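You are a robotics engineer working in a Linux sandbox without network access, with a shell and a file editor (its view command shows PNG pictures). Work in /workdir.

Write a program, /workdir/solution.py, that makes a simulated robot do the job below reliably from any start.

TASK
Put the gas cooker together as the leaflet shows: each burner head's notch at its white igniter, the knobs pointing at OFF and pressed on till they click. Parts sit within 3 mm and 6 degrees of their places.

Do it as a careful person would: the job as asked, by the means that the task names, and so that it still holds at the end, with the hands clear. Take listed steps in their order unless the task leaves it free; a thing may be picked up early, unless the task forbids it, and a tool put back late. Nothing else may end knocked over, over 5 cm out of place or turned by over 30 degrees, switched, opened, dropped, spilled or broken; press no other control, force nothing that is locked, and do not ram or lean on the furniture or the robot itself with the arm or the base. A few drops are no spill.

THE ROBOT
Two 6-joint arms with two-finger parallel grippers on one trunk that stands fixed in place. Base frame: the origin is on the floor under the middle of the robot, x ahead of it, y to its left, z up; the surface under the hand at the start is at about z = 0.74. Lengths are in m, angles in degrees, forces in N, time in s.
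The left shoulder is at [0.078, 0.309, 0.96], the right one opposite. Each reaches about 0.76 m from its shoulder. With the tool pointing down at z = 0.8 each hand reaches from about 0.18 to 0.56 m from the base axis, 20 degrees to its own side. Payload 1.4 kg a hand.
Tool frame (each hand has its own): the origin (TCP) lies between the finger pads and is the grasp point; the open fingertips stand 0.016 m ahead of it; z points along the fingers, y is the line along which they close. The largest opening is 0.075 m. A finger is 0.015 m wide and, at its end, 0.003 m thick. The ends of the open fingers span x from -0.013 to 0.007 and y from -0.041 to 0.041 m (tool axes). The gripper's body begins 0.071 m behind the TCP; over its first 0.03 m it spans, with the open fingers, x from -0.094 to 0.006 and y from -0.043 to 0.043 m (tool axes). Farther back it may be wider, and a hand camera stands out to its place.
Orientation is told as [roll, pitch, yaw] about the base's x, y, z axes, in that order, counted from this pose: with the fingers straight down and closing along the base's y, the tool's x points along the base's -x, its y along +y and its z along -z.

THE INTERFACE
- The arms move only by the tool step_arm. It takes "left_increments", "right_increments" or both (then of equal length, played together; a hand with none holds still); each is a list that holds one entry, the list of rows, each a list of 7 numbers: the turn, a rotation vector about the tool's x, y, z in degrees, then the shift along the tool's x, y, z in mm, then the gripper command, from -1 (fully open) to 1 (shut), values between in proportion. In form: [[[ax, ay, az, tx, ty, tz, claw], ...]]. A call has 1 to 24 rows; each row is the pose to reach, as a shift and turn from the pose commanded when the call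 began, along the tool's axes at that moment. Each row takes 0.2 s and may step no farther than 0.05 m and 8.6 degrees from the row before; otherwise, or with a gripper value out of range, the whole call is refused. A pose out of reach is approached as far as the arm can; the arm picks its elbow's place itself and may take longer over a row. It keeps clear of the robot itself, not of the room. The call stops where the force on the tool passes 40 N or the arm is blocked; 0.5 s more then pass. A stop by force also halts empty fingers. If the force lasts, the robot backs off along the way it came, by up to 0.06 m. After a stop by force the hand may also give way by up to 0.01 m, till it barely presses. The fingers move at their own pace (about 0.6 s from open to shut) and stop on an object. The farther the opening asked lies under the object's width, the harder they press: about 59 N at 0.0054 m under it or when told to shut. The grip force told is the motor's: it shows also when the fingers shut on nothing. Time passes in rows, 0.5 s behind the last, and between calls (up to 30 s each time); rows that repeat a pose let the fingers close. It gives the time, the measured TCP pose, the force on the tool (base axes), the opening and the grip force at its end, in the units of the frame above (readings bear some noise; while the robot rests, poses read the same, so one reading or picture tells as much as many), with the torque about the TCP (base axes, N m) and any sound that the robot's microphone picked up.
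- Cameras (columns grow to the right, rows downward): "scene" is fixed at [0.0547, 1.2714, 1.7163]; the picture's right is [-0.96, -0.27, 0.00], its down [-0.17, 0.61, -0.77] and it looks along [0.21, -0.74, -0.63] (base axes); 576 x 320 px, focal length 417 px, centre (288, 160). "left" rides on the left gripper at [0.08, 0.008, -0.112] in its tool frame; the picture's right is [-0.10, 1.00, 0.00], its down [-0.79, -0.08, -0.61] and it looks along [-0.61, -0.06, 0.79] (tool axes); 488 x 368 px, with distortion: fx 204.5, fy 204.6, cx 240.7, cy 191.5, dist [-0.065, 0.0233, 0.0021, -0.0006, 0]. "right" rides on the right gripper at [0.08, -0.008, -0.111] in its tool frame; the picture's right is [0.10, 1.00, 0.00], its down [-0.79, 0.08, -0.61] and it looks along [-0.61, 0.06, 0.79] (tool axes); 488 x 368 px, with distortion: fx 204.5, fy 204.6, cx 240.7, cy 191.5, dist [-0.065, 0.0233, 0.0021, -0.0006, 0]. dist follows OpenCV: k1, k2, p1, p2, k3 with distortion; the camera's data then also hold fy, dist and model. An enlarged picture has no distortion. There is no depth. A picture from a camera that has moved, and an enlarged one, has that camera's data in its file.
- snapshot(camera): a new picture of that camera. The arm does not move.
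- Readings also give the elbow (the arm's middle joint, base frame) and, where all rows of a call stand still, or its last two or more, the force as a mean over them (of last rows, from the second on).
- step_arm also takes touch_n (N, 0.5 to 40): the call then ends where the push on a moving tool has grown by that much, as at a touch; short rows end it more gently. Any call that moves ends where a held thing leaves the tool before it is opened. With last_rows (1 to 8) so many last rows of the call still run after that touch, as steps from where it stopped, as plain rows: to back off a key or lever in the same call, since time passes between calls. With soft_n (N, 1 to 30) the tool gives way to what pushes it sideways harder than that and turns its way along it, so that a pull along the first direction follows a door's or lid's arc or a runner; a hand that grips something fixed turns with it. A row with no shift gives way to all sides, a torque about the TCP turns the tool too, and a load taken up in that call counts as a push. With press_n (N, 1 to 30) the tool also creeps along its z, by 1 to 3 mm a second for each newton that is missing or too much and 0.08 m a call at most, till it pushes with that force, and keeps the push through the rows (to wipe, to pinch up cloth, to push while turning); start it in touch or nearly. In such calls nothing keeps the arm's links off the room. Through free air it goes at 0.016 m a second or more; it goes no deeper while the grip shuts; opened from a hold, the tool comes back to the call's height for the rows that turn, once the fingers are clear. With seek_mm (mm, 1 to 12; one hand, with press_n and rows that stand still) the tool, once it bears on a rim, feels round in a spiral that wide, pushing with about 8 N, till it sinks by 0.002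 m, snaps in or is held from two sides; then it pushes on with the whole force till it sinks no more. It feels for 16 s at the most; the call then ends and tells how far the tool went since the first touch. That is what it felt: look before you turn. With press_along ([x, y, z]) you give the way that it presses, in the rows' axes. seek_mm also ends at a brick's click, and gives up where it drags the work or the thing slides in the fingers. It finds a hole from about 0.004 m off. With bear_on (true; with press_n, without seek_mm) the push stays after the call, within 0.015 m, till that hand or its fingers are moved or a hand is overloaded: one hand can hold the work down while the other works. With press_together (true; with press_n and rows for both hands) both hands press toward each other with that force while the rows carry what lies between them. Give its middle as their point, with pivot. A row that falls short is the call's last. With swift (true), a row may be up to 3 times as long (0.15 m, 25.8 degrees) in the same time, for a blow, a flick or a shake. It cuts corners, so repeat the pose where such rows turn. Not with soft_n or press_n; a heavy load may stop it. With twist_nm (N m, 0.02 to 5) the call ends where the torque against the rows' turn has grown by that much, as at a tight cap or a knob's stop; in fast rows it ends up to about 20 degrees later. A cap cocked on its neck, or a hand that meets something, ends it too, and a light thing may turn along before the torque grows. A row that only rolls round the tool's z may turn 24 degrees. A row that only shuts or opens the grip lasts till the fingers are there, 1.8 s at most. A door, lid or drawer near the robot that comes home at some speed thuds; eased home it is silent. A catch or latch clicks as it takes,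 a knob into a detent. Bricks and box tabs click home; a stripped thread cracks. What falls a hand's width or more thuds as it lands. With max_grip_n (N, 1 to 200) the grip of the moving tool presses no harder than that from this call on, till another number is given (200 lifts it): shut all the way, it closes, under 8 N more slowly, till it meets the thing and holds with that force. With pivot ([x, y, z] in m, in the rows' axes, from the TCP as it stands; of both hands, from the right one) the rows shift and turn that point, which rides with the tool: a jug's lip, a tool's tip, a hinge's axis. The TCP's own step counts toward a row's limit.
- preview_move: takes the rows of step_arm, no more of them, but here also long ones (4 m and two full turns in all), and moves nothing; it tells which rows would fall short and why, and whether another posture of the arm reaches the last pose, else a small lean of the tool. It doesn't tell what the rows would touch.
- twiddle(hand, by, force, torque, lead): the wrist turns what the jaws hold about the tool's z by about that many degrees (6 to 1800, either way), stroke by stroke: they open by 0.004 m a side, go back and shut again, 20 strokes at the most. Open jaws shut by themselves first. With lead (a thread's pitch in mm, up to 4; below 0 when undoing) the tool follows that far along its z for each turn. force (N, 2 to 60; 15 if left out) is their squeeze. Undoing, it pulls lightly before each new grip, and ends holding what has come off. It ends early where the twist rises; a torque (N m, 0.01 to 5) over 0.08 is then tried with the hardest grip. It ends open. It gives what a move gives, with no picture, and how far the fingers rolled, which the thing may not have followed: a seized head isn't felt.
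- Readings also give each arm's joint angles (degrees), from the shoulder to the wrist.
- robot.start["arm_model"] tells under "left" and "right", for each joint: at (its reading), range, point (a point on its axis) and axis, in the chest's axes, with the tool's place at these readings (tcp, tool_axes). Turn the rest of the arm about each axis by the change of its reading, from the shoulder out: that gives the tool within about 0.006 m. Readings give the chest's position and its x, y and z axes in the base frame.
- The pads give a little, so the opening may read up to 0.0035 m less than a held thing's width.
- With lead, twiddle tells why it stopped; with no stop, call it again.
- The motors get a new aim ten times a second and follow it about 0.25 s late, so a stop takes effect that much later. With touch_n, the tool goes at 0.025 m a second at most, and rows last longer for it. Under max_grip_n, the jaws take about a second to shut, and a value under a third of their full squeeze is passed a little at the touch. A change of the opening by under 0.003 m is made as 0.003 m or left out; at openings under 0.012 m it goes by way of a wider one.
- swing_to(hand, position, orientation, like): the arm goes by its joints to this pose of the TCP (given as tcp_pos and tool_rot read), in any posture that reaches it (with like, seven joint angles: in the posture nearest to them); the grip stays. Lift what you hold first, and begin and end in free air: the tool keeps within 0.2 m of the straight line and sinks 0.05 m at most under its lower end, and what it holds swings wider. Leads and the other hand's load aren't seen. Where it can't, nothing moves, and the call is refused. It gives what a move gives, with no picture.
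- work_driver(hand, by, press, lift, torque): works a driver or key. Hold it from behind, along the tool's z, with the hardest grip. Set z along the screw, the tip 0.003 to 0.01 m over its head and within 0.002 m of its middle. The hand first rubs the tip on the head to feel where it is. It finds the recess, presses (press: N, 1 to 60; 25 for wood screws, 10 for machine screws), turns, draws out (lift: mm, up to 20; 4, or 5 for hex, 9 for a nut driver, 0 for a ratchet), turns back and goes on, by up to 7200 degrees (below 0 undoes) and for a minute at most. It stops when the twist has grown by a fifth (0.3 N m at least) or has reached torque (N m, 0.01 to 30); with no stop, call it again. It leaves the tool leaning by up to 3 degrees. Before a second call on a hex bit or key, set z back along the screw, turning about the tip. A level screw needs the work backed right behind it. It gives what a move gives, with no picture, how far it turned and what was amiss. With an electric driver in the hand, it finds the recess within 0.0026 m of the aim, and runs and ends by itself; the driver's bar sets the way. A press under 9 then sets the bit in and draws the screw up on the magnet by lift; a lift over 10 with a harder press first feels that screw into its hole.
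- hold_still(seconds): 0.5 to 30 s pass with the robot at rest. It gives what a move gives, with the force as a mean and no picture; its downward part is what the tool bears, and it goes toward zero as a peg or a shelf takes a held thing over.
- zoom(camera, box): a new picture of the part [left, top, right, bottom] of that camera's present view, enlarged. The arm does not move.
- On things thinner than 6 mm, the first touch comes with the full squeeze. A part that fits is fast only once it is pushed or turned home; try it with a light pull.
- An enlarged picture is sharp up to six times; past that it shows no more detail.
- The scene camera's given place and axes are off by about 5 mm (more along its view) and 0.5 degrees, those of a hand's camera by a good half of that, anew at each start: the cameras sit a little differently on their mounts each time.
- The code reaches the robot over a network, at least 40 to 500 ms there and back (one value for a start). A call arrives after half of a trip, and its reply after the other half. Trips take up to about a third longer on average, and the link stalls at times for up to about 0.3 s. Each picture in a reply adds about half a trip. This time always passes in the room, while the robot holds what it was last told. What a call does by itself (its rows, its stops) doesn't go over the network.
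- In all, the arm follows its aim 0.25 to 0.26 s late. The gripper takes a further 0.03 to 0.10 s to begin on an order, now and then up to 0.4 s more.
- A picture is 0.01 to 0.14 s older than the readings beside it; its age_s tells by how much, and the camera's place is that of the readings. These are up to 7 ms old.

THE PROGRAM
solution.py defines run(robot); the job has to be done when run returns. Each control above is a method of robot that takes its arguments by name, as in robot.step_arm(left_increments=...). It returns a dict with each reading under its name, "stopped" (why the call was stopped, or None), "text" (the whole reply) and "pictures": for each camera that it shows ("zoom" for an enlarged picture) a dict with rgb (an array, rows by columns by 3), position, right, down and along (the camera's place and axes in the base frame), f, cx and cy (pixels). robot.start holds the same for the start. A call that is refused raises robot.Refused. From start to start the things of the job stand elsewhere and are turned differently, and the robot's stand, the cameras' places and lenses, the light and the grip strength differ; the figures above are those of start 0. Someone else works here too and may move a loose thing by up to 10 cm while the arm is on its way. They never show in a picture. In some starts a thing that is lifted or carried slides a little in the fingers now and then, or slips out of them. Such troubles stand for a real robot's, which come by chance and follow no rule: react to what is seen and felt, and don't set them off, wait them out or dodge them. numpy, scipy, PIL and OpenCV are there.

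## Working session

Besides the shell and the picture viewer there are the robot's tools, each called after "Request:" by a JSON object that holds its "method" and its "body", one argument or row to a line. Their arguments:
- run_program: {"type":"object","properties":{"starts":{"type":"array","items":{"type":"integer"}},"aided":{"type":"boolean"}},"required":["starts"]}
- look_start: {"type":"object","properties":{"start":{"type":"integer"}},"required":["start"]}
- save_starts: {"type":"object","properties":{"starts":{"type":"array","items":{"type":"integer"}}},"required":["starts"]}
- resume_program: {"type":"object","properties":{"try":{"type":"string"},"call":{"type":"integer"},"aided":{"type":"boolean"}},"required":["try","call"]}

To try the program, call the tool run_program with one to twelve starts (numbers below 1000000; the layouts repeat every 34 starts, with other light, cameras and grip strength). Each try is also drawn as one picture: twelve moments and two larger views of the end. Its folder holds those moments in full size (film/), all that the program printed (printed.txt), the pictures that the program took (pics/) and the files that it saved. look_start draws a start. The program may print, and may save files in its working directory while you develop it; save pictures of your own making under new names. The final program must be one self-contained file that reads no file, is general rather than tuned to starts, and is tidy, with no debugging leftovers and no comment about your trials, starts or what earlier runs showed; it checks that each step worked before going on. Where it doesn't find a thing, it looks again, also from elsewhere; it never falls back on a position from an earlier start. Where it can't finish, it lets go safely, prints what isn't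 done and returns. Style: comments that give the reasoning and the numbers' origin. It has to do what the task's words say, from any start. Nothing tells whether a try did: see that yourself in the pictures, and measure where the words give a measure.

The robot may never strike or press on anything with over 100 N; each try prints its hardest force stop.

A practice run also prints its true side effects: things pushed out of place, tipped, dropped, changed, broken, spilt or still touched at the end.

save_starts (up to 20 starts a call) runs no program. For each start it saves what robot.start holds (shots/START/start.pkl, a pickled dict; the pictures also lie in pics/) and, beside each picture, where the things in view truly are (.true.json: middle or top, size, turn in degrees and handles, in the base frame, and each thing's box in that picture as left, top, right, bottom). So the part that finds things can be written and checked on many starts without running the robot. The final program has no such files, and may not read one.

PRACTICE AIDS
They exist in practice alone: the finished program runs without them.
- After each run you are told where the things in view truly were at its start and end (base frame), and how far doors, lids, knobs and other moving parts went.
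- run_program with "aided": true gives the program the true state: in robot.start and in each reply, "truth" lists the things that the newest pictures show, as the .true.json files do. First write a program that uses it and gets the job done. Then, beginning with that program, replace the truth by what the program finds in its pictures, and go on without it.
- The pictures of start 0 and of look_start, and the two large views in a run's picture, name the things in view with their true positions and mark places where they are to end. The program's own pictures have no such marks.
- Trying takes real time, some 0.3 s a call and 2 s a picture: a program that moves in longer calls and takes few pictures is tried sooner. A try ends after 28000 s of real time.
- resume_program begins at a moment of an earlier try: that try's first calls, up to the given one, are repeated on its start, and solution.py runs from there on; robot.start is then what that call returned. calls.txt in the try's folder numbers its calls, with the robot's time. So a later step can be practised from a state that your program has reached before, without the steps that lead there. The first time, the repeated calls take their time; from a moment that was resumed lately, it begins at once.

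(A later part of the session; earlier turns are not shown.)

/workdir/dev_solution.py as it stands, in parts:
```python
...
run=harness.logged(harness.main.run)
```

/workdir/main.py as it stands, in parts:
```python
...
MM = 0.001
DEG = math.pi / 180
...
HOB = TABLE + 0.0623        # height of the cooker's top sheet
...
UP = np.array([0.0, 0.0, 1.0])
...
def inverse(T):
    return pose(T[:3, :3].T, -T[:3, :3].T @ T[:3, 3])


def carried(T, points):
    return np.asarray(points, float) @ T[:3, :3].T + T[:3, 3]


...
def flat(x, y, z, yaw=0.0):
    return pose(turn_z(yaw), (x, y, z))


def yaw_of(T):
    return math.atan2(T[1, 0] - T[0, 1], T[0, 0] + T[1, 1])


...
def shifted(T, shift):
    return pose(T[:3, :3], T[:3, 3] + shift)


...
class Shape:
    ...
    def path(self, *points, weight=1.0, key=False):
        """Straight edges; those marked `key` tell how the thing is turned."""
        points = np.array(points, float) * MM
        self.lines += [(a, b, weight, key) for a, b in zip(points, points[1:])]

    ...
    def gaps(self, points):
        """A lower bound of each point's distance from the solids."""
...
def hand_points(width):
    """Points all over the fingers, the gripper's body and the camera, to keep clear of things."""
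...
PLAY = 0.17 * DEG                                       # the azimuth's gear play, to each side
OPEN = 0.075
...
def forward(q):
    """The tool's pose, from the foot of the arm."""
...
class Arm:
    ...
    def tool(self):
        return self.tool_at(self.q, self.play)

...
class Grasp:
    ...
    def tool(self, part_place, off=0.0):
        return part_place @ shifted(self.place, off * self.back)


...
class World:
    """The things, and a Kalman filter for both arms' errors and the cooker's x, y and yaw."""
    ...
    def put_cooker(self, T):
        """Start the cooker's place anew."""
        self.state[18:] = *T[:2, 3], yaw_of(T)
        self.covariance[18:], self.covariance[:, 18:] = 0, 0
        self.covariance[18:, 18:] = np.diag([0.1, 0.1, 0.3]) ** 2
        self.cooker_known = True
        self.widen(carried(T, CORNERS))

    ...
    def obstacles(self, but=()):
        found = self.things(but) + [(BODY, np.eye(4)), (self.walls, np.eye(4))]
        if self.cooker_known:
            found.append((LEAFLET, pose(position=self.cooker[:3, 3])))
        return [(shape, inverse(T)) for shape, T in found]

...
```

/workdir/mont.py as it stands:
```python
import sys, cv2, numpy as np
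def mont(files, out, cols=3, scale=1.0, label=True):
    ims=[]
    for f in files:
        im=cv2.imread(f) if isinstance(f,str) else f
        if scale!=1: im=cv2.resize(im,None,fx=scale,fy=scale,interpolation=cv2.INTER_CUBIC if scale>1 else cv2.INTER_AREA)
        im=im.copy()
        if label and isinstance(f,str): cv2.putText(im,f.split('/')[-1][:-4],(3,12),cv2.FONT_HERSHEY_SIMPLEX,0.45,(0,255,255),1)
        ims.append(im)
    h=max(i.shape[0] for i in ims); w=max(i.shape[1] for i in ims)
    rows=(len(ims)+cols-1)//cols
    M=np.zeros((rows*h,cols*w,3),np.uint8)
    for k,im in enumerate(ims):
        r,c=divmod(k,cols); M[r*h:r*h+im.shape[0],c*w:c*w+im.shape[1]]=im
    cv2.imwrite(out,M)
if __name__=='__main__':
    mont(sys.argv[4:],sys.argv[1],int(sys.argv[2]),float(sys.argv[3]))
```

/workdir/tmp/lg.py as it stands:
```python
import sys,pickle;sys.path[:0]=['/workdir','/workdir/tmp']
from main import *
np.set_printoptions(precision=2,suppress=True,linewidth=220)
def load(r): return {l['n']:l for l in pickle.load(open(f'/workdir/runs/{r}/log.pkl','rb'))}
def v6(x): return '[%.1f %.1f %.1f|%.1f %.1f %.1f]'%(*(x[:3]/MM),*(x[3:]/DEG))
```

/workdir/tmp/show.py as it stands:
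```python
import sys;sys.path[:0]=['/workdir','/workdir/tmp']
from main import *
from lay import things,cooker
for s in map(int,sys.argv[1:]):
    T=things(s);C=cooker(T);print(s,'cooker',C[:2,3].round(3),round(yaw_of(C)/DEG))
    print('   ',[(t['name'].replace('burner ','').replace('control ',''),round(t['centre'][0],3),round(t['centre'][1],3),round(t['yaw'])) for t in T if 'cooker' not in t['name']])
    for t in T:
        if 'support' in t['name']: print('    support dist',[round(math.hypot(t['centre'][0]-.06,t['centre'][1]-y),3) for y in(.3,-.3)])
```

```bash
cd /workdir && cat runs/021_start29/out.txt | cut -c1-150 | head -40; cat runs/021_start29/calls.txt | cut -c1-200 | head -30
```

```text
     014_see_cooker  q0.54 k0.00 [2.0 -6.6 -3.7|0.6 -1.6 3.0]
     016_see_cooker  q0.54 k0.00 [2.0 0.9 3.2|0.3 -0.2 -0.3]
  tile right [ 0.28 -0.25  0.74] tray:0.25 pan_support:0.25 large_cap:0.22 large_cap:0.19 small_cap:0.19 small_cap:0.18 small_head:0.17 flame_ring:0.1
    id 17 tray [ 0.41 -0.26] tray:0.95/0.00 pan_support:0.23/0.07 -> tray
    id 19 large cap [ 0.32 -0.04] large_head:0.37/0.00 small_head:0.25/0.00 flame_ring:0.90/0.00 large_cap:0.73/0.00 small_cap:0.33/0.00 knob:0.22/0.2
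  tile right [ 0.48 -0.25  0.74] large_head:0.37 large_cap:0.32 knob:0.28 small_cap:0.26 small_head:0.25 pan_support:0.18 large_cap:0.18 large_cap:0.1
    id 25 large head [ 0.47 -0.1 ] large_head:0.92/0.88 small_head:0.23/0.22 flame_ring:0.49/0.00 large_cap:0.66/0.00 small_cap:0.25/0.00 knob:0.35/0.
    id 31 pan support [ 0.62 -0.27] tray:0.28/0.00 pan_support:0.74/0.67 -> pan support
  tile right [ 0.68 -0.25  0.74]  0
  tile right [ 0.35 -0.15  0.74] small_cap:0.10 large_cap:0.09 small_cap:0.09 knob:0.09 large_cap:0.09 knob:0.08 large_cap:0.08 large_cap:0.08 knob:0.
    id 33 small cap [ 0.51 -0.11] large_head:0.14/0.28 small_head:0.16/0.00 flame_ring:0.05/0.00 large_cap:0.04/0.00 small_cap:0.09/0.00 knob:0.00/0.0
    id 39 large cap [0.29 0.03] large_head:0.12/0.16 small_head:0.11/0.22 flame_ring:0.11/0.00 large_cap:0.18/0.00 small_cap:0.14/0.00 knob:0.13/0.22 
    id 45 small cap [ 0.46 -0.17] large_head:0.09/0.46 small_head:0.08/0.42 flame_ring:0.06/0.00 large_cap:0.12/0.00 small_cap:0.13/0.00 knob:0.10/0.0
    id 51 knob [ 0.28 -0.01] large_head:0.11/0.40 small_head:0.09/0.10 flame_ring:0.10/0.00 large_cap:0.14/0.00 small_cap:0.14/0.00 knob:0.15/0.47 -> 
    id 57 large cap [ 0.29 -0.08] large_head:0.09/0.44 small_head:0.09/0.40 flame_ring:0.08/0.00 large_cap:0.13/0.00 small_cap:0.12/0.00 knob:0.14/0.1
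    id 63 knob [ 0.38 -0.18] large_head:0.07/0.46 small_head:0.07/0.18 flame_ring:0.07/0.00 large_cap:0.06/0.00 small_cap:0.10/0.00 knob:0.11/0.20 -> 
    id 69 large cap [ 0.4  -0.16] large_head:0.08/0.46 small_head:0.08/0.43 flame_ring:0.07/0.00 large_cap:0.11/0.00 small_cap:0.10/0.00 knob:0.11/0.0
    id 75 knob [ 0.28 -0.04] large_head:0.08/0.22 small_head:0.11/0.28 flame_ring:0.08/0.00 large_cap:0.13/0.00 small_cap:0.13/0.00 knob:0.14/0.47 -> 
  tile right [ 0.55 -0.15  0.74] small_cap:0.10 large_cap:0.10 small_cap:0.10 large_cap:0.10 knob:0.09 knob:0.09 knob:0.09 knob:0.09 small_cap:0.09 kn
    id 81 small cap [ 0.69 -0.21] large_head:0.06/0.13 small_head:0.04/0.26 flame_ring:0.06/0.00 large_cap:0.06/0.00 small_cap:0.07/0.00 knob:0.03/0.0
    id 87 small cap [ 0.64 -0.18] large_head:0.09/0.14 small_head:0.11/0.12 flame_ring:0.11/0.00 large_cap:0.14/0.00 small_cap:0.13/0.00 knob:0.18/0.4
    id 93 knob [ 0.61 -0.19] large_head:0.09/0.46 small_head:0.09/0.32 flame_ring:0.09/0.00 large_cap:0.09/0.00 small_cap:0.12/0.00 knob:0.35/0.72 -> 
    id 99 knob [ 0.65 -0.21] large_head:0.07/0.10 small_head:0.09/0.00 flame_ring:0.09/0.00 large_cap:0.12/0.00 small_cap:0.11/0.00 knob:0.11/0.02 -> 
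  tile right [ 0.75 -0.15  0.74] knob:0.13 knob:0.13 knob:0.12 knob:0.12 knob:0.10 small_cap:0.10 knob:0.10 large_cap:0.10 large_cap:0.10 small_cap:0.
    id 105 knob [ 0.73 -0.02] large_head:0.09/0.22 small_head:0.10/0.12 flame_ring:0.08/0.00 large_cap:0.14/0.00 small_cap:0.15/0.00 knob:0.16/0.49 ->
    id 111 knob [ 0.73 -0.05] large_head:0.11/0.39 small_head:0.11/0.09 flame_ring:0.10/0.00 large_cap:0.11/0.00 small_cap:0.13/0.00 knob:0.20/0.35 ->
    id 117 knob [ 0.68 -0.2 ] large_head:0.06/0.09 small_head:0.06/0.12 flame_ring:0.07/0.00 large_cap:0.06/0.00 small_cap:0.08/0.00 knob:0.36/0.80 ->
    id 123 knob [0.75 0.04] large_head:0.13/0.14 small_head:0.14/0.34 flame_ring:0.11/0.00 large_cap:0.15/0.00 small_cap:0.17/0.00 knob:0.22/0.54 -> N
    id 129 knob [ 0.71 -0.24] large_head:0.07/0.14 small_head:0.06/0.14 flame_ring:0.09/0.00 large_cap:0.08/0.00 small_cap:0.09/0.00 knob:0.08/0.02 ->
    id 135 knob [0.73 0.  ] large_head:0.11/0.42 small_head:0.12/0.26 flame_ring:0.10/0.00 large_cap:0.14/0.00 small_cap:0.14/0.00 knob:0.21/0.53 -> N
    id 141 knob [ 0.72 -0.3 ] large_head:0.08/0.14 small_head:0.09/0.47 flame_ring:0.08/0.00 large_cap:0.04/0.00 small_cap:0.08/0.00 knob:0.09/0.00 ->
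    id 147 knob [0.73 0.02] large_head:0.12/0.42 small_head:0.14/0.38 flame_ring:0.11/0.00 large_cap:0.12/0.00 small_cap:0.15/0.00 knob:0.24/0.52 -> N
    id 153 small cap [ 0.64 -0.18] large_head:0.11/0.12 small_head:0.13/0.41 flame_ring:0.09/0.00 large_cap:0.12/0.00 small_cap:0.19/0.00 knob:0.29/0.
    id 159 pan support [ 0.74 -0.2 ] tray:0.11/0.00 pan_support:0.11/0.15 -> None
  tile right [ 0.21 -0.07  0.74] large_cap:0.16 large_cap:0.14 small_cap:0.12 small_cap:0.12 knob:0.11 knob:0.10 small_cap:0.10 large_cap:0.10 large_c
    id 161 large cap [ 0.23 -0.21] large_head:0.10/0.56 small_head:0.12/0.48 flame_ring:0.12/0.00 large_cap:0.17/0.00 small_cap:0.11/0.00 knob:0.17/0.
    id 167 large cap [ 0.37 -0.07] large_head:0.09/0.00 small_head:0.09/0.31 flame_ring:0.09/0.00 large_cap:0.13/0.00 small_cap:0.09/0.00 knob:0.08/0.
    id 173 small cap [0.22 0.05] large_head:0.10/0.48 small_head:0.06/0.01 flame_ring:0.07/0.00 large_cap:0.10/0.00 small_cap:0.09/0.00 knob:0.16/0.40
    id 179 large cap [0.23 0.03] large_head:0.09/0.48 small_head:0.05/0.07 flame_ring:0.07/0.00 large_cap:0.11/0.00 small_cap:0.08/0.00 knob:0.16/0.42
    id 185 large cap [ 0.23 -0.03] large_head:0.08/0.50 small_head:0.05/0.08 flame_ring:0.07/0.00 large_cap:0.10/0.00 small_cap:0.08/0.00 knob:0.15/0.
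1 1.0 s swing_to
2 3.1 s step_arm
3 3.5 s snapshot
4 4.0 s zoom
5 4.6 s zoom
6 6.0 s swing_to
7 7.9 s step_arm
8 8.3 s snapshot
9 8.9 s zoom
10 9.5 s zoom
11 10.1 s snapshot
12 13.9 s step_arm
13 14.3 s snapshot
14 19.2 s step_arm
15 21.1 s step_arm
16 21.5 s snapshot
17 25.3 s step_arm
18 25.7 s snapshot
19 28.2 s step_arm
20 28.6 s snapshot
21 32.4 s step_arm
22 32.9 s snapshot
23 37.4 s step_arm
24 40.3 s step_arm
25 40.7 s snapshot
26 43.3 s step_arm
27 43.6 s snapshot
28 47.4 s step_arm
29 47.8 s snapshot
30 53.1 s step_arm
```

```bash
cd /workdir && grep -n -E 'knob' runs/021_start11/out.txt | grep -v -E '^[0-9]+:    id|tile|see_part|see_load .*q0.[6-9]' | cut -c1-150 | head -30; sed -n '/^knob left cost/,$p' runs/021_start11/out.txt | grep -v see_cooker | cut -c1-130 | head -70; ls runs/021_start11/ | head -20; ls runs/021_start29
```

```text
264:knob left cost 3.3 lean 48 span 11 swing 0 from [0.372, 0.328, 0.74]  t=442
273:     274_see_load knob q0.39 k0.43 [-0.3 -1.1 -0.5|-0.0 0.7 -99.4]
274:knob: the knob is not seen in the fingers
277:knob left cost 4.6 lean 42 span 34 swing 0 from [0.373, 0.327, 0.74]  t=478
443:knob: the knob does not go on
446:knob left cost 4.7 lean 0 span 11 swing 0 from [0.372, 0.325, 0.74] via [0.38 0.17] t=648
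454:knob left cost 4.7 lean 0 span 11 swing 0 from [0.396, 0.256, 0.74] via [0.42 0.41] t=668
462:knob left cost 2.7 lean 48 span 11 swing 0 from [0.42, 0.41, 0.74]  t=691
468:     441_see_load knob q0.55 k0.76 [-0.0 0.1 -0.0|0.1 0.2 -0.0]
472:     444_see_load knob q0.41 k0.06 [-0.0 -0.3 -0.1|-0.1 0.0 -0.0]
473:knob: the knob is not seen in the fingers
476:knob left cost 3.8 lean 42 span 34 swing 0 from [0.422, 0.41, 0.74]  t=720
639:knob: the knob does not go on
642:knob left cost 4.7 lean 0 span 11 swing 0 from [0.423, 0.411, 0.74] via [0.42 0.41] t=877
650:knob left cost 4.7 lean 0 span 11 swing 0 from [0.42, 0.41, 0.74] via [0.42 0.41] t=896
658:knob left cost 4.7 lean 0 span 11 swing 0 from [0.42, 0.41, 0.74] via [0.42 0.41] t=913
666:knob left cost 4.7 lean 0 span 11 swing 0 from [0.42, 0.41, 0.74] via [0.42 0.41] t=932
674:knob left cost 4.7 lean 0 span 11 swing 0 from [0.42, 0.41, 0.74] via [0.42 0.41] t=948
682:knob left cost 4.7 lean 0 span 11 swing 0 from [0.42, 0.41, 0.74] via [0.42 0.41] t=965
690:Stopped, as the knob is not on its seat.
691:Not put on: knob, knob
knob left cost 3.3 lean 48 span 11 swing 0 from [0.372, 0.328, 0.74]  t=442
     268_see_part knob q0.93 k0.90 [-1.1 -2.4 -1.8|0.2 0.3 -0.0]
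     269_see_part knob q0.91 k0.91 [0.9 1.2 -2.0|0.2 0.3 0.3]
   at [0.3 -0.4 0.4|0.3 0.2 0.0]
     270_see_load knob q0.91 k0.65 [-0.7 0.5 0.0|0.3 0.7 -0.0]
   held [-0.2 0.5 0.5|0.1 0.5 0.3] width 10.9
     271_see_load knob q0.84 k0.77 [0.1 -0.1 -0.1|0.1 -0.1 0.1]
   miss [-0.7 -1.3 38.6|0.0 -0.1 -0.3]
     274_see_load knob q0.39 k0.43 [-0.3 -1.1 -0.5|-0.0 0.7 -99.4]
knob: the knob is not seen in the fingers
   put down [0.37 0.33 0.74]
     275_see_load knob q0.88 k0.48 [-0.0 0.1 0.0|-0.1 0.0 -0.0]
knob left cost 4.6 lean 42 span 34 swing 0 from [0.373, 0.327, 0.74]  t=478
     276_see_part knob q0.89 k0.87 [-4.0 -0.8 -1.1|0.3 0.4 -0.4]
     277_see_part knob q0.89 k0.93 [1.8 -0.0 -1.1|0.2 0.3 0.2]
   at [-0.1 1.5 0.0|-0.1 0.0 0.1]
     278_see_load knob q0.90 k0.72 [1.3 -1.1 0.3|0.0 0.7 -0.2]
   held [-0.1 -0.5 0.2|0.0 0.9 -0.1] width 32.0
     279_see_load knob q0.87 k0.87 [0.0 0.2 -0.0|0.2 -0.0 -0.6]
   miss [0.4 -0.3 38.9|0.1 0.0 -0.6]
     282_see_load knob q0.89 k0.83 [-0.0 -0.1 0.0|-0.1 0.0 0.2]
   miss [1.4 0.5 17.6|0.0 0.3 0.5]
     285_see_load knob q0.92 k0.83 [0.0 0.0 0.0|-0.1 -0.0 -0.0]
   miss [1.2 1.1 13.5|0.5 -0.0 0.1]
     288_see_load knob q0.92 k0.86 [0.0 0.0 -0.0|0.0 -0.1 0.0]
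   miss [0.9 -0.0 10.5|0.0 -0.3 -0.0]
     291_see_load knob q0.92 k0.86 [-0.0 -0.0 -0.0|-0.0 0.1 -0.0]
   miss [0.4 0.8 12.5|0.2 -0.1 0.1]
     294_see_load knob q0.91 k0.87 [0.0 0.0 -0.0|0.2 -0.1 0.1]
   miss [-0.8 -3.9 12.3|-0.8 0.0 0.1]
     297_see_load knob q0.91 k0.86 [0.0 0.0 -0.0|0.0 -0.0 -0.1]
   miss [-1.5 -5.1 12.4|-1.4 0.2 -0.1]
     300_see_load knob q0.91 k0.86 [-0.0 0.0 -0.0|0.0 -0.0 0.0]
   miss [-1.5 -5.1 12.4|-1.4 0.2 -0.1]
     303_see_load knob q0.92 k0.86 [-0.0 -0.0 -0.0|0.0 0.0 -0.0]
   miss [-1.2 0.8 13.9|0.3 0.3 -0.1]
     306_see_load knob q0.92 k0.86 [-0.0 -0.0 -0.0|-0.0 0.0 0.0]
   miss [0.2 -0.4 10.9|-0.1 -0.1 -0.1]
     309_see_load knob q0.92 k0.86 [0.0 0.0 -0.0|0.0 -0.0 -0.0]
   miss [0.5 0.4 11.5|0.2 -0.1 0.1]
     312_see_load knob q0.94 k0.86 [0.0 0.0 -0.0|0.0 0.0 -0.0]
   miss [-0.2 -1.8 11.6|-0.5 0.1 -0.0]
     315_see_load knob q0.94 k0.86 [0.0 0.0 -0.0|0.0 -0.0 -0.0]
   miss [-0.2 -1.9 11.5|-0.5 0.1 -0.0]
     318_see_load knob q0.93 k0.86 [-0.0 -0.0 -0.0|0.0 -0.0 0.0]
   miss [-0.2 -2.0 11.5|-0.5 0.1 -0.0]
     321_see_load knob q0.92 k0.86 [0.0 0.0 -0.0|0.0 -0.0 0.0]
   miss [0.6 0.3 11.3|0.7 -0.3 0.1]
     324_see_load knob q0.93 k0.86 [-0.0 -0.0 0.0|0.0 0.0 -0.1]
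   miss [-0.1 -1.9 11.6|0.1 0.0 -0.1]
     327_see_load knob q0.92 k0.83 [0.0 0.0 0.0|0.0 -0.0 0.0]
   miss [1.2 0.4 11.0|0.5 -0.2 0.1]
     330_see_load knob q0.91 k0.86 [-0.0 -0.0 -0.0|-0.0 0.1 0.0]
   miss [-1.1 -1.5 3.7|0.4 -0.1 -0.6]
     333_see_load knob q0.90 k0.86 [-0.0 -0.0 -0.0|0.0 -0.0 0.0]
   miss [-0.6 -2.0 2.3|-0.4 0.0 -0.3]
   press 18
   press 30
   press 30
     336_see_load knob q0.85 k0.86 [-0.0 0.0 -0.0|0.1 -0.0 -0.1]
   miss [-0.6 -1.9 3.6|-0.9 -0.2 -0.4]
     339_see_load knob q0.92 k0.86 [0.0 0.0 -0.0|0.1 -0.1 0.0]
   miss [0.1 0.0 9.6|0.1 -0.4 0.1]
     342_see_load knob q0.92 k0.86 [-0.0 0.0 0.0|0.0 -0.0 -0.1]
   miss [0.3 0.7 10.5|0.2 0.1 -0.2]
     345_see_load knob q0.93 k0.86 [0.0 0.0 0.0|-0.0 0.0 -0.0]
   miss [0.7 3.2 10.8|0.3 0.3 -0.1]
     348_see_load knob q0.92 k0.86 [-0.0 0.0 -0.0|-0.0 0.0 -0.0]
   miss [-0.5 0.1 9.7|-0.4 0.1 -0.1]
     351_see_load knob q0.91 k0.82 [0.0 0.0 0.0|0.0 -0.0 0.0]
calls.txt
film
film.png
log.pkl
moves.pkl
out.txt
ov
pics
plans.pkl
printed.txt
solution.py
calls.txt
film
film.png
log.pkl
moves.pkl
out.txt
ov
pics
printed.txt
solution.py
```

```bash
cd /workdir && python tmp/show.py 29 11 25 13 | cut -c1-400; cat tmp/plan.py
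```

```text
29 cooker [0.517 0.204] -90
    [('tray', 0.385, 0.586, 167), ('large head', 0.461, -0.102, 140), ('brass flame ring', 0.315, -0.03, 173), ('large cap', 0.697, 0.484, -98), ('pan support', 0.566, 0.696, 1), ('tray', 0.41, -0.257, 11), ('small head', 0.425, 0.448, -132), ('small cap', 0.309, 0.076, -96), ('pan support', 0.612, -0.273, 36), ('knob', 0.334, 0.195, -111), ('knob', 0.328, 0.359, -168)]
    support dist [0.643, 1.117]
    support dist [0.796, 0.553]
11 cooker [0.618 0.164] 99
    [('tray', 0.421, 0.673, -67), ('large head', 0.384, -0.037, -177), ('brass flame ring', 0.388, 0.077, -105), ('large cap', 0.388, 0.419, -165), ('pan support', 0.642, 0.621, -36), ('tray', 0.44, -0.207, 57), ('small head', 0.373, 0.504, 173), ('small cap', 0.357, 0.177, -99), ('pan support', 0.694, -0.171, -2), ('knob', 0.398, 0.254, 36), ('knob', 0.375, 0.325, 37)]
    support dist [0.665, 1.089]
    support dist [0.79, 0.647]
25 cooker [0.588 0.218] 93
    [('tray', 0.512, 0.581, -121), ('large head', 0.401, -0.135, 0), ('brass flame ring', 0.445, -0.046, -88), ('large cap', 0.356, 0.349, -80), ('pan support', 0.716, 0.569, 69), ('tray', 0.477, -0.309, 177), ('small head', 0.363, 0.461, 133), ('small cap', 0.385, 0.063, -48), ('pan support', 0.651, -0.193, 179), ('knob', 0.38, 0.153, -102), ('knob', 0.361, 0.243, -47)]
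    support dist [0.709, 1.089]
    support dist [0.77, 0.601]
13 cooker [0.57  0.223] 85
    [('tray', 0.486, 0.699, 91), ('large head', 0.342, -0.009, -136), ('brass flame ring', 0.349, 0.118, -94), ('large cap', 0.37, 0.466, -52), ('pan support', 0.755, 0.572, 95), ('tray', 0.473, -0.175, 16), ('small head', 0.325, 0.573, -178), ('small cap', 0.327, 0.19, -90), ('pan support', 0.675, -0.171, -29), ('knob', 0.308, 0.259, -36), ('knob', 0.374, 0.354, -88)]
    support dist [0.746, 1.115]
    support dist [0.775, 0.628]
import sys,pickle,time;sys.path[:0]=['/workdir','/workdir/tmp']
from main import *
from lay import things,cooker
NAMES={'burner tray':TRAY,'large burner head':LARGE_HEAD,'small burner head':SMALL_HEAD,'brass flame ring':RING,'large burner cap':LARGE_CAP,'small burner cap':SMALL_CAP,'pan support':SUPPORT,'control knob':KNOB}
class Rb: pass
def fill(w,T):
    C=cooker(T);w.state[18:]=C[0,3],C[1,3],yaw_of(C);w.cooker_known=True
    w.parts=[Part(NAMES[t['name']],flat(*t['centre'][:2],TABLE,t['yaw']*DEG+NAMES[t['name']].yaw)) for t in T if t['name'] in NAMES]
    w.note_ground()
def desc(w,p,plan):
    if not np.isfinite(plan.cost): return 'NONE'
    g=plan.grasp;a=plan.arm;q0=a.joints(g.tool(w.where(p)@g.swing));q1=a.joints(g.tool(plan.spot if plan.seat is None else w.cooker@plan.seat))
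    return '%s%.1f%s l%d e%d/%d r%d/%d'%(a.name[0].upper(),plan.cost,'*' if plan.seat is None else '',math.acos(-g.place[2,2])/DEG+.5,q0[2]/DEG,q1[2]/DEG,q0[5]/DEG,q1[5]/DEG)
if __name__=='__main__':
  for s in map(int,sys.argv[1:]):
    r=Rb();r.start=pickle.load(open(f'shots/{s}/start.pkl','rb'));w=World(r);fill(w,things(s));t0=time.time();out=[]
    for step in STEPS:
        for kind,at in sorted(step,key=lambda j:-carried(w.cooker,[j[1][0]*MM,0,0])[1]):
            p=max([p for p in w.parts if p.kind is kind and p.seat is None],key=lambda p:p.place[1,3])
            seat=flat(at[0]*MM,at[1]*MM,kind.seated,kind.yaw);o=[]
            for _ in range(4):
                plan=make_plan(w,p,seat);o.append(desc(w,p,plan))
                if plan.spot is None: break
                p.place=plan.spot
            p.seat=seat
            if len(o)>1 or plan.cost>1.8: out.append(kind.name+': '+' > '.join(o))
    print(s,'%.0fs'%(time.time()-t0),' | '.join(out),flush=True)
```

```bash
cd /workdir && python mont.py tmp/m.png 3 0.75 runs/021_start11/ov/{274,333,335,336,444,593}_* && grep -n -B1 -A6 'press 18' runs/021_start11/out.txt | grep -v see_ | cut -c1-140 | head -40; python - <<'E'
import sys;sys.path[:0]=['/workdir','/workdir/tmp']
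from lg import *
M=pickle.load(open('runs/021_start11/moves.pkl','rb'))
for m in M:
    if 470<=m['n']<=500: print(m['n'],'q0',m['q0']/DEG,'goal-q0',(m['path'][-1]-m['q0'])/DEG,'q-goal',(m['q']-m['path'][-1])/DEG,'aim-q',(m['aim']-m['q'])/DEG,'play %.2f'%(m['play']/DEG))
print(m['lag']/DEG)
E
```

```text
340-   miss [-0.6 -2.0 2.3|-0.4 0.0 -0.3]
341:   press 18
342-   press 30
343-   press 30
346-   miss [-0.6 -1.9 3.6|-0.9 -0.2 -0.4]
--
364-   miss [-0.2 -0.8 3.8|-0.9 0.3 -0.1]
365:   press 18
366-   press 30
367-   press 30
370-   miss [-0.3 -1.9 5.4|-1.5 0.3 0.0]
--
439-   miss [0.8 -0.7 3.1|-0.1 -0.1 0.0]
440:   press 18
441-   press 30
442-   press 30
443-knob: the knob does not go on
444-   put down [0.37 0.32 0.74]
446-knob left cost 4.7 lean 0 span 11 swing 0 from [0.372, 0.325, 0.74] via [0.38 0.17] t=648
--
521-   miss [-0.4 -0.7 1.8|0.3 -0.5 -0.3]
522:   press 18
523-   press 30
524-   press 30
527-   miss [2.0 -1.2 2.6|-0.6 -0.1 0.6]
--
635-   miss [0.1 -0.3 3.4|0.5 -0.3 -0.5]
636:   press 18
637-   press 30
638-   press 30
639-knob: the knob does not go on
640-   put down [0.42 0.41 0.74]
642-knob left cost 4.7 lean 0 span 11 swing 0 from [0.423, 0.411, 0.74] via [0.42 0.41] t=877
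472 q0 [-4.8 66.7 41.5 29.7  6.7  3.6] goal-q0 [ 0.02  1.79 -4.94  4.55  0.35  0.57] q-goal [-0.12 -0.19 -0.56  0.55  0.05 -0.27] aim-q [-0.2   0.69  0.38 -0.02  0.39  0.56] play 0.17
475 q0 [-4.9 68.3 36.  34.8  7.1  3.9] goal-q0 [ 0.25 -1.7   4.53 -3.36 -0.19 -0.48] q-goal [ 0.15  0.3   0.47 -0.84 -0.31 -0.02] aim-q [ 0.25 -1.44  0.41  0.16 -0.14 -0.37] play -0.17
478 q0 [-4.5 66.9 41.  30.6  6.6  3.4] goal-q0 [-0.29  1.82 -5.07  4.08  0.55  0.74] q-goal [-0.01 -0.72  0.47 -0.28  0.05 -0.04] aim-q [-0.31  1.15 -0.75  0.98  0.38  0.33] play 0.13
481 q0 [-4.8 68.  36.4 34.4  7.2  4.1] goal-q0 [ 0.21 -0.91  5.19 -4.55 -0.27 -0.65] q-goal [ 0.09  0.31 -0.19  0.05 -0.23 -0.05] aim-q [ 0.3  -1.54  0.96 -0.55 -0.23 -0.34] play -0.17
484 q0 [-4.5 67.4 41.4 29.9  6.7  3.4] goal-q0 [-0.31  1.89 -2.34  1.21  0.31  0.51] q-goal [ 0.01 -0.49  0.14  0.29 -0.11 -0.01] aim-q [-0.34  0.92 -0.42  0.4   0.55  0.3 ] play 0.13
490 q0 [-4.8 66.6 44.1 27.2  6.7  3.6] goal-q0 [-0.    0.8  -4.81  4.6   0.57  0.25] q-goal [-0.1  -0.6   0.61 -0.1  -0.27 -0.15] aim-q [-0.23  1.03 -0.89  0.79  0.71  0.44] play 0.17
493 q0 [-4.9 66.8 39.9 31.7  7.   3.7] goal-q0 [ 0.34 -1.03  2.68 -2.43 -0.03 -0.48] q-goal [ 0.06 -0.07  1.02 -0.67 -0.07 -0.12] aim-q [ 0.33 -1.16 -0.26  0.17  0.06 -0.27] play -0.17
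496 q0 [-4.5 65.7 43.6 28.6  6.9  3.1] goal-q0 [-0.28  1.21 -3.21  2.21  0.29  0.63] q-goal [-0.02 -1.11  1.11 -0.61  0.21  0.07] aim-q [-0.31  1.56 -1.62  1.43  0.22  0.22] play 0.13
499 q0 [-4.8 65.8 41.5 30.2  7.4  3.8] goal-q0 [ 0.18 -0.02  3.6  -3.61 -0.51 -0.48] q-goal [ 0.12 -0.38 -0.2   0.11 -0.19  0.08] aim-q [ 0.28  0.83  0.73 -0.48 -0.27 -0.47] play -0.17
[[0.19 0.  ]
 [0.83 0.  ]
 [0.54 0.  ]
 [0.59 0.  ]
 [0.45 0.  ]
 [0.34 0.  ]]
```

View /workdir/tmp/m.png

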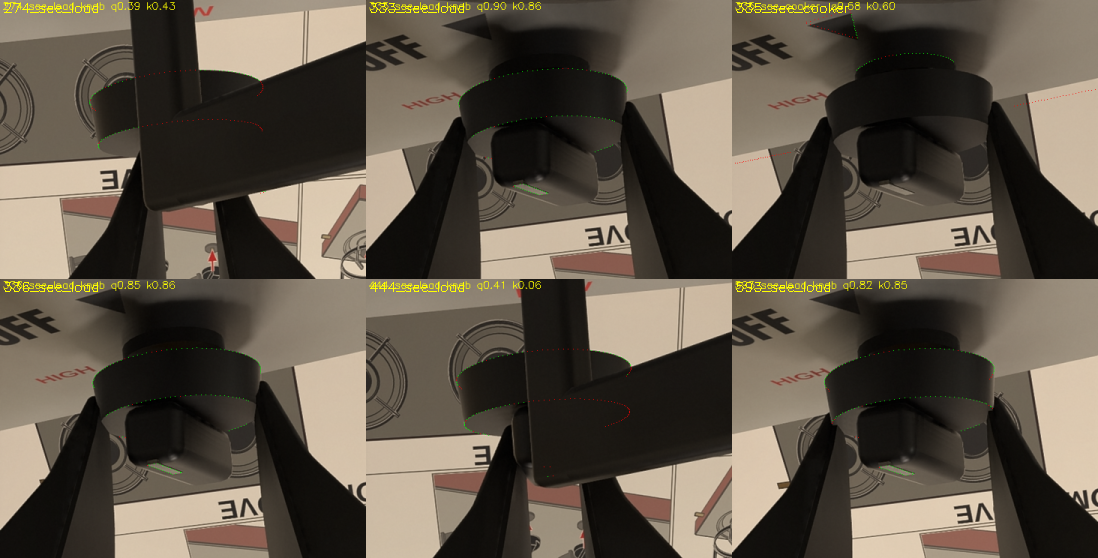

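```bash
cd /workdir && ls tmp/*.png | head -50; ls runs/021_start11/film; ls runs/021_start11/pics | sed -n '1,30p' | paste -sd' '
```

```text
tmp/m.png
tmp/m2.png
00_0s.png
01_32s.png
02_72s.png
03_108s.png
04_157s.png
05_224s.png
06_341s.png
07_474s.png
08_617s.png
09_725s.png
10_852s.png
11_985s.png
000_left.json 000_left.png 000_right.json 000_right.png 000_scene.json 000_scene.png 003_left.json 003_left.png 004_zoom.json 004_zoom.png 005_zoom.json 005_zoom.png 009_right.json 009_right.png 010_zoom.json 010_zoom.png 011_zoom.json 011_zoom.png 012_scene.json 012_scene.png 014_left.json 014_left.png 017_left.json 017_left.png 019_left.json 019_left.png 022_left.json 022_left.png 026_right.json 026_right.png
```

View /workdir/runs/021_start11/film.png

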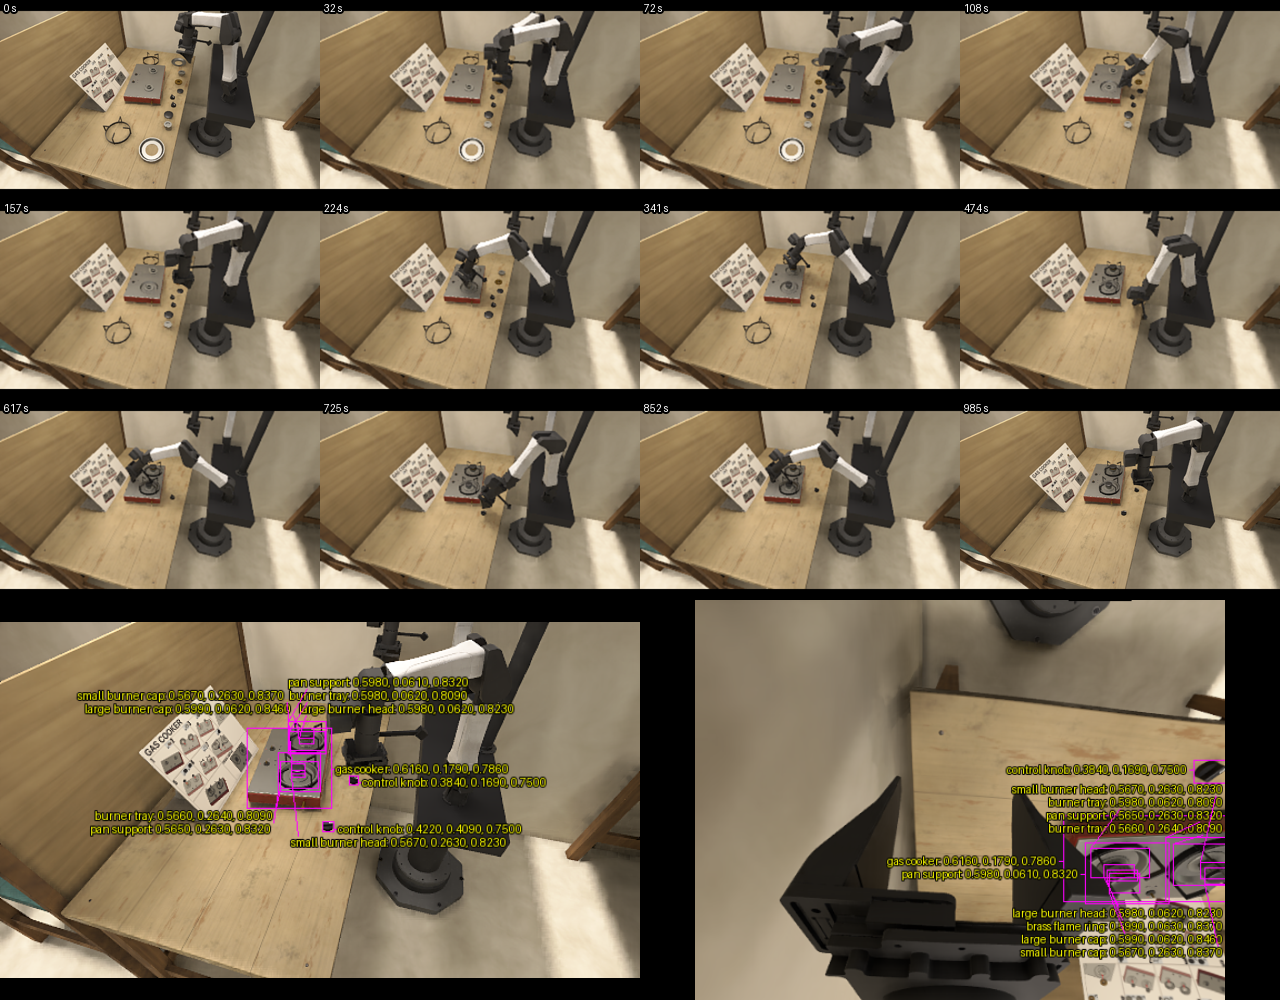

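```bash
cd /workdir && python - <<'E'
import cv2,glob,numpy as np,json
# find hand pictures that show much of the leaflet (bright, large area)
best=[]
for f in sorted(glob.glob('runs/00[1-4]*/pics/*.png')):
    im=cv2.imread(f)
    if im is None: continue
    g=im.min(2);best.append((float((g>170).mean()*cv2.Canny(im,80,160).mean()),f))
best.sort(reverse=True);print(best[:8])
import subprocess
subprocess.run(['python','mont.py','tmp/m.png','2','1.1']+[f for _,f in best[:4]])
E
```

```text
[(8.213641728736736, 'runs/004_start2/pics/004_zoom.png'), (6.0669004475628885, 'runs/004_start2/pics/002_zoom.png'), (5.700526396433513, 'runs/004_start2/pics/003_zoom.png'), (4.286271446281009, 'runs/004_start2/pics/001_zoom.png'), (4.286271446281009, 'runs/003_start2/pics/001_zoom.png'), (3.727583991156684, 'runs/004_start2/pics/005_zoom.png'), (1.8228223800659178, 'runs/004_start2/pics/000_scene.png'), (1.8228223800659178, 'runs/003_start2/pics/000_scene.png')]
```

View /workdir/tmp/m.png

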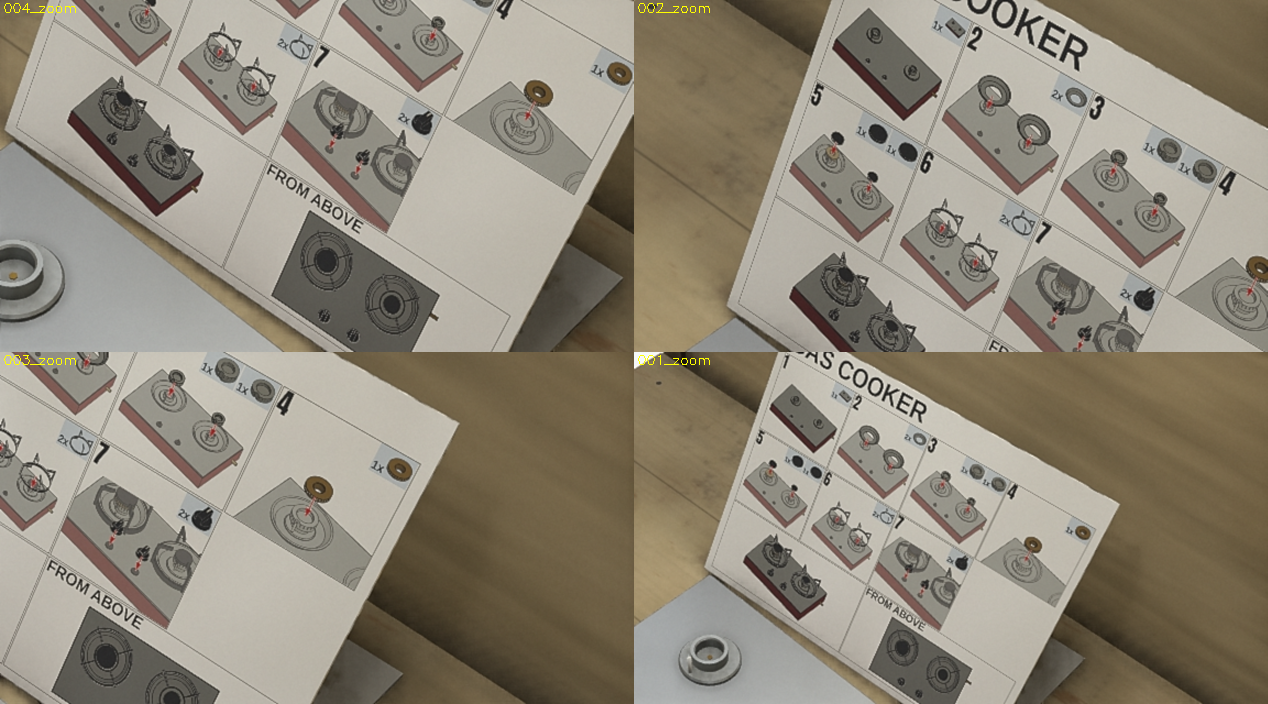

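```bash
cd /workdir && python - <<'E'
import sys;sys.path[:0]=['/workdir','/workdir/tmp']
from lg import *
L=load('021_start11')
P=pickle.load(open('runs/021_start11/plans.pkl','rb'))
for n in (335,338,489,492,595):
    l=L[n];a=l['arms'][0];C=a['eye']@l['place'];tool=a['eye']@inverse(a['mount'])
    pts=carried(inverse(C)@tool,hand_points(a['width']))
    g=np.min([s.gaps(carried(inverse(T),pts)) for s,T in l['members'][1:]],axis=0)
    i=np.argmin(g);print(n,l['who'],'q',a['q']/DEG,'tcp',tool[:3,3],'gap %.1f'%(g[i]/MM),'pt',hand_points(a['width'])[i]/MM,'in cooker',pts[i]/MM)
E
grep -n -E 'swing_to' runs/021_start11/calls.txt | sed -n '1,200p' | awk '{print $1,$2}' | paste -sd' ' | cut -c1-1200
```

```text
335 see_cooker q [-5.2 63.7 50.3 23.1  5.   3.1] tcp [0.69 0.23 0.83] gap 0.5 pt [  91.    0. -105.] in cooker [94.13 48.97 40.04]
338 see_cooker q [-5.2 62.9 51.8 21.8  4.9  3.3] tcp [0.69 0.23 0.83] gap 0.6 pt [  91.    0. -105.] in cooker [93.96 49.43 40.05]
489 see_cooker q [-4.8 66.6 44.1 27.2  6.7  3.6] tcp [0.7  0.23 0.83] gap 0.9 pt [  91.    0. -105.] in cooker [95.73 45.27 42.36]
492 see_cooker q [-4.9 66.8 39.9 31.7  7.   3.7] tcp [0.7  0.23 0.84] gap 6.7 pt [ 103.  -23. -123.] in cooker [80.18 72.32 65.12]
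595 see_cooker q [-5.1 63.5 50.8 21.6  5.6  3.1] tcp [0.69 0.23 0.83] gap -0.4 pt [  91.    0. -105.] in cooker [94.02 46.93 40.34]
1:1 0.9 6:6 4.6 98:98 132.0 450:450 538.5 452:452 543.1 454:454 547.8 476:476 567.1 478:478 571.8 480:480 576.5 550:550 628.8 552:552 633.5 554:554 638.1 660:660 767.9 662:662 772.5 664:664 777.2 768:768 857.3 770:770 862.0 772:772 866.6
```

```bash
cd /workdir && cat > tmp/play.py <<'E'
import sys,glob,os;sys.path[:0]=['/workdir','/workdir/tmp']
from lg import *
for d in sorted(glob.glob('runs/021_*')):
    L=load(os.path.basename(d));ns=sorted(L)
    out=[]
    for ai in (0,1):
        foot=np.array([.06,.3 if ai==0 else -.3,.96]);prev=None;X=[];Y=[]
        for n in ns:
            l=L[n]
            if l['who']!='see_cooker' or len(l['pics'])<2 or l['quality']<.5: continue
            a=l['arms'][ai]
            if np.linalg.norm(a['eye'][:3,3]-l['pics'][0]['position'])>.08: continue
            # cooker's pose by raw readings
            T=shifted(forward(a['q']),foot)@a['mount']@l['place']
            tcp=shifted(forward(a['q']),foot)[:3,3]
            if prev is not None and n-prev[0]<=4 and np.linalg.norm(tcp-prev[3])<.03:
                p=carried(inverse(prev[1]),tcp);dd=carried(T,p)-tcp
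                r=(tcp-foot)*(1,1,0);R=np.linalg.norm(r);lat=np.cross(UP,r)/R
                X.append([(a['play']-prev[2]['play'])/PLAY,np.sign(a['q'][4]-prev[2]['q'][4])*0]);Y.append(-dd@lat/R/DEG)
            prev=(n,T,a,tcp)
        X=np.array(X);Y=np.array(Y)
        if len(X)>3 and (np.abs(X[:,0])>.5).sum()>1:
            k=X[:,0]@Y/(X[:,0]@X[:,0]);out.append('arm%d play %.3f n=%d/%d resid %.3f'%(ai,k,(np.abs(X[:,0])>.5).sum(),len(X),np.std(Y-k*X[:,0])))
    print(d,*out)
E
python tmp/play.py
```

```text
runs/021_start11 arm0 play 0.125 n=57/120 resid 0.090 arm1 play 0.093 n=6/7 resid 0.075
runs/021_start12 arm0 play 0.144 n=20/38 resid 0.094
runs/021_start13 arm0 play 0.137 n=19/28 resid 0.111
runs/021_start16 arm0 play 0.131 n=19/42 resid 0.080
runs/021_start23 arm0 play 0.157 n=5/8 resid 0.067
runs/021_start24 arm0 play 0.115 n=20/36 resid 0.091 arm1 play 0.195 n=2/5 resid 0.025
runs/021_start25 arm0 play 0.155 n=14/25 resid 0.049 arm1 play 0.146 n=2/4 resid 0.024
runs/021_start29
runs/021_start4 arm0 play 0.151 n=23/46 resid 0.082
runs/021_start5 arm0 play 0.106 n=10/15 resid 0.142
runs/021_start6 arm0 play 0.161 n=32/55 resid 0.079 arm1 play 0.070 n=2/5 resid 0.109
runs/021_start8 arm0 play 0.140 n=12/23 resid 0.123 arm1 play 0.134 n=2/8 resid 0.078
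```

```bash
cd /workdir && python - <<'E'
import sys;sys.path[:0]=['/workdir','/workdir/tmp']
from lg import *
M=pickle.load(open('runs/021_start29/moves.pkl','rb'))
for m in M[:12]: print(m['arm'],m['n'],'q0',m['q0']/DEG,'q',m['q']/DEG,shifted(forward(m['q']),[.06,.3 if m['arm']=='left' else -.3,.96])[:3,3])
L=load('021_start29')
for n in range(1,18): l=L[n];print(n,l['who'],'%.2f'%l['quality'],l['cooker'][:3,3],'%.0f'%(yaw_of(l['cooker'])/DEG))
E
```

```text
left 0 q0 [-42.8  15.   78.8  85.8  -0.7 -42.5] q [-2.3  4.5 97.4 78.2 -0.6 -0.3] [0.31 0.29 0.99]
right 2 q0 [29.9 13.9 82.4 83.3 -0.7 29.5] q [ 2.2  4.3 98.  77.6  0.2  0.1] [ 0.31 -0.29  0.99]
right 6 q0 [ 2.2  4.3 98.  77.6  0.2  0.1] q [42.9 21.6 75.6 75.1 -0.5  0.8] [ 0.32 -0.06  0.99]
right 8 q0 [42.9 21.6 75.6 75.1 -0.5  0.8] q [ 2.2  5.2 96.5 78.   0.1  0.2] [ 0.31 -0.29  0.99]
left 8 q0 [-2.3  4.5 97.4 78.2 -0.6 -0.3] q [-14.   29.9  63.8  74.6  -0.2  -1.2] [0.45 0.2  0.99]
left 10 q0 [-14.   29.9  63.8  74.6  -0.2  -1.2] q [-13.7  28.2  68.2  71.3  -0.8  -0.8] [0.45 0.21 0.98]
left 11 q0 [-13.7  28.2  68.2  71.3  -0.8  -0.8] q [-15.4  38.2  62.4  68.6  -8.8 -30. ] [0.49 0.19 0.94]
left 12 q0 [-15.4  38.2  62.4  68.6  -8.8 -30. ] q [-12.8  42.8  54.5  74.8   5.2  28.7] [0.5  0.21 0.94]
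left 13 q0 [-12.8  42.8  54.5  74.8   5.2  28.7] q [23.1  5.4 97.  80.3  0.4  1.8] [0.28 0.4  0.99]
right 13 q0 [ 2.2  5.2 96.5 78.   0.1  0.2] q [47.7 31.5 66.7 46.1  0.3  0.7] [0.41 0.08 0.99]
right 14 q0 [47.7 31.5 66.7 46.1  0.3  0.7] q [ 37.2  50.8  45.6  51.3 -23.6 -33.4] [0.49 0.08 0.94]
right 15 q0 [ 37.2  50.8  45.6  51.3 -23.6 -33.4] q [61.  42.6 63.  40.2 28.  30.8] [0.38 0.15 0.93]
1 set_mount 0.96 [0.  0.  0.8] 0
2 set_mount 0.80 [0.  0.  0.8] 0
3 set_mount 0.94 [0.  0.  0.8] 0
4 set_mount 0.75 [0.  0.  0.8] 0
5 scan_for_cooker 0.37 [0.  0.  0.8] 0
6 scan_for_cooker 0.17 [0.  0.  0.8] 0
7 scan_for_cooker 0.34 [0.  0.  0.8] 0
8 scan_for_cooker 0.12 [0.  0.  0.8] 0
9 scan_for_cooker 0.63 [0.  0.  0.8] 0
10 scan_for_cooker 0.14 [0.  0.  0.8] 0
11 see_cooker 0.65 [0.52 0.2  0.8 ] -93
12 see_cooker 0.64 [0.52 0.2  0.8 ] -92
13 see_cooker 0.68 [0.52 0.2  0.8 ] -92
14 see_cooker 0.54 [0.52 0.2  0.8 ] -92
15 see_cooker 0.59 [0.52 0.2  0.8 ] -90
16 see_cooker 0.54 [0.52 0.2  0.8 ] -90
17 identify 0.95 [0.52 0.2  0.8 ] -90
```

```bash
cd /workdir && python - <<'E'
import sys;sys.path[:0]=['/workdir','/workdir/tmp']
from lg import *
M=pickle.load(open('runs/021_start29/moves.pkl','rb'))
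for m in M[12:20]: print(m['arm'],m['n'],'q0',m['q0']/DEG,'q',m['q']/DEG,shifted(forward(m['q']),[.06,.3 if m['arm']=='left' else -.3,.96])[:3,3])
print([m['n'] for m in M if m['arm']=='left'])
class Rb: pass
r=Rb();r.start=pickle.load(open('shots/29/start.pkl','rb'));w=World(r)
print(w.sides,[a.tool[:3,3] for a in w.arms])
w.put_cooker(flat(.52,.2,HOB,-90*DEG));print(w.sides)
l,rr=w.arms;l.q=np.array([23.1,5.4,97.,80.3,0.4,1.8])*DEG
P=carried(l.tool,hand_points(OPEN))
for s,b in w.obstacles(): print('%.3f'%s.gaps(carried(b,P)).min())
print(P[:,1].max())
E
```

```text
right 16 q0 [61.  42.6 63.  40.2 28.  30.8] q [ 2.9  4.  98.1 78.1  0.9 -1.8] [ 0.31 -0.29  0.99]
right 16 q0 [ 2.9  4.  98.1 78.1  0.9 -1.8] q [ 14.3 -14.3 114.3  76.4   0.7  -1.3] [ 0.23 -0.26  0.99]
right 24 q0 [ 14.3 -14.3 114.3  76.4   0.7  -1.3] q [-2.5  4.7 98.  78.6  0.7 -1.6] [ 0.3  -0.31  0.99]
right 24 q0 [-2.5  4.7 98.  78.6  0.7 -1.6] q [ 8.4 13.9 85.9 69.3  0.9 -0.7] [ 0.39 -0.25  0.99]
right 32 q0 [ 8.4 13.9 85.9 69.3  0.9 -0.7] q [-9.5  3.8 98.3 78.2  0.6 -1.9] [ 0.3  -0.34  0.99]
right 32 q0 [-9.5  3.8 98.3 78.2  0.6 -1.9] q [ 6.2 33.  58.7 64.5  1.3 -0.7] [ 0.52 -0.25  1.  ]
right 32 q0 [ 6.2 33.  58.7 64.5  1.3 -0.7] q [-9.2  4.7 97.3 78.7  0.6 -1.6] [ 0.3  -0.34  0.99]
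right 32 q0 [-9.2  4.7 97.3 78.7  0.6 -1.6] q [ 25.9   1.  100.2  72.4  -2.6 -26.5] [ 0.3  -0.2   0.99]
[0, 8, 10, 11, 12, 13]
[np.float64(-0.39), np.float64(0.39)] [array([0.27, 0.07, 1.02]), array([ 0.31, -0.13,  1.01])]
[np.float64(-0.39), np.float64(0.48619999999999997)]
0.167
0.090
-0.007
0.391
0.4930800867882228
```

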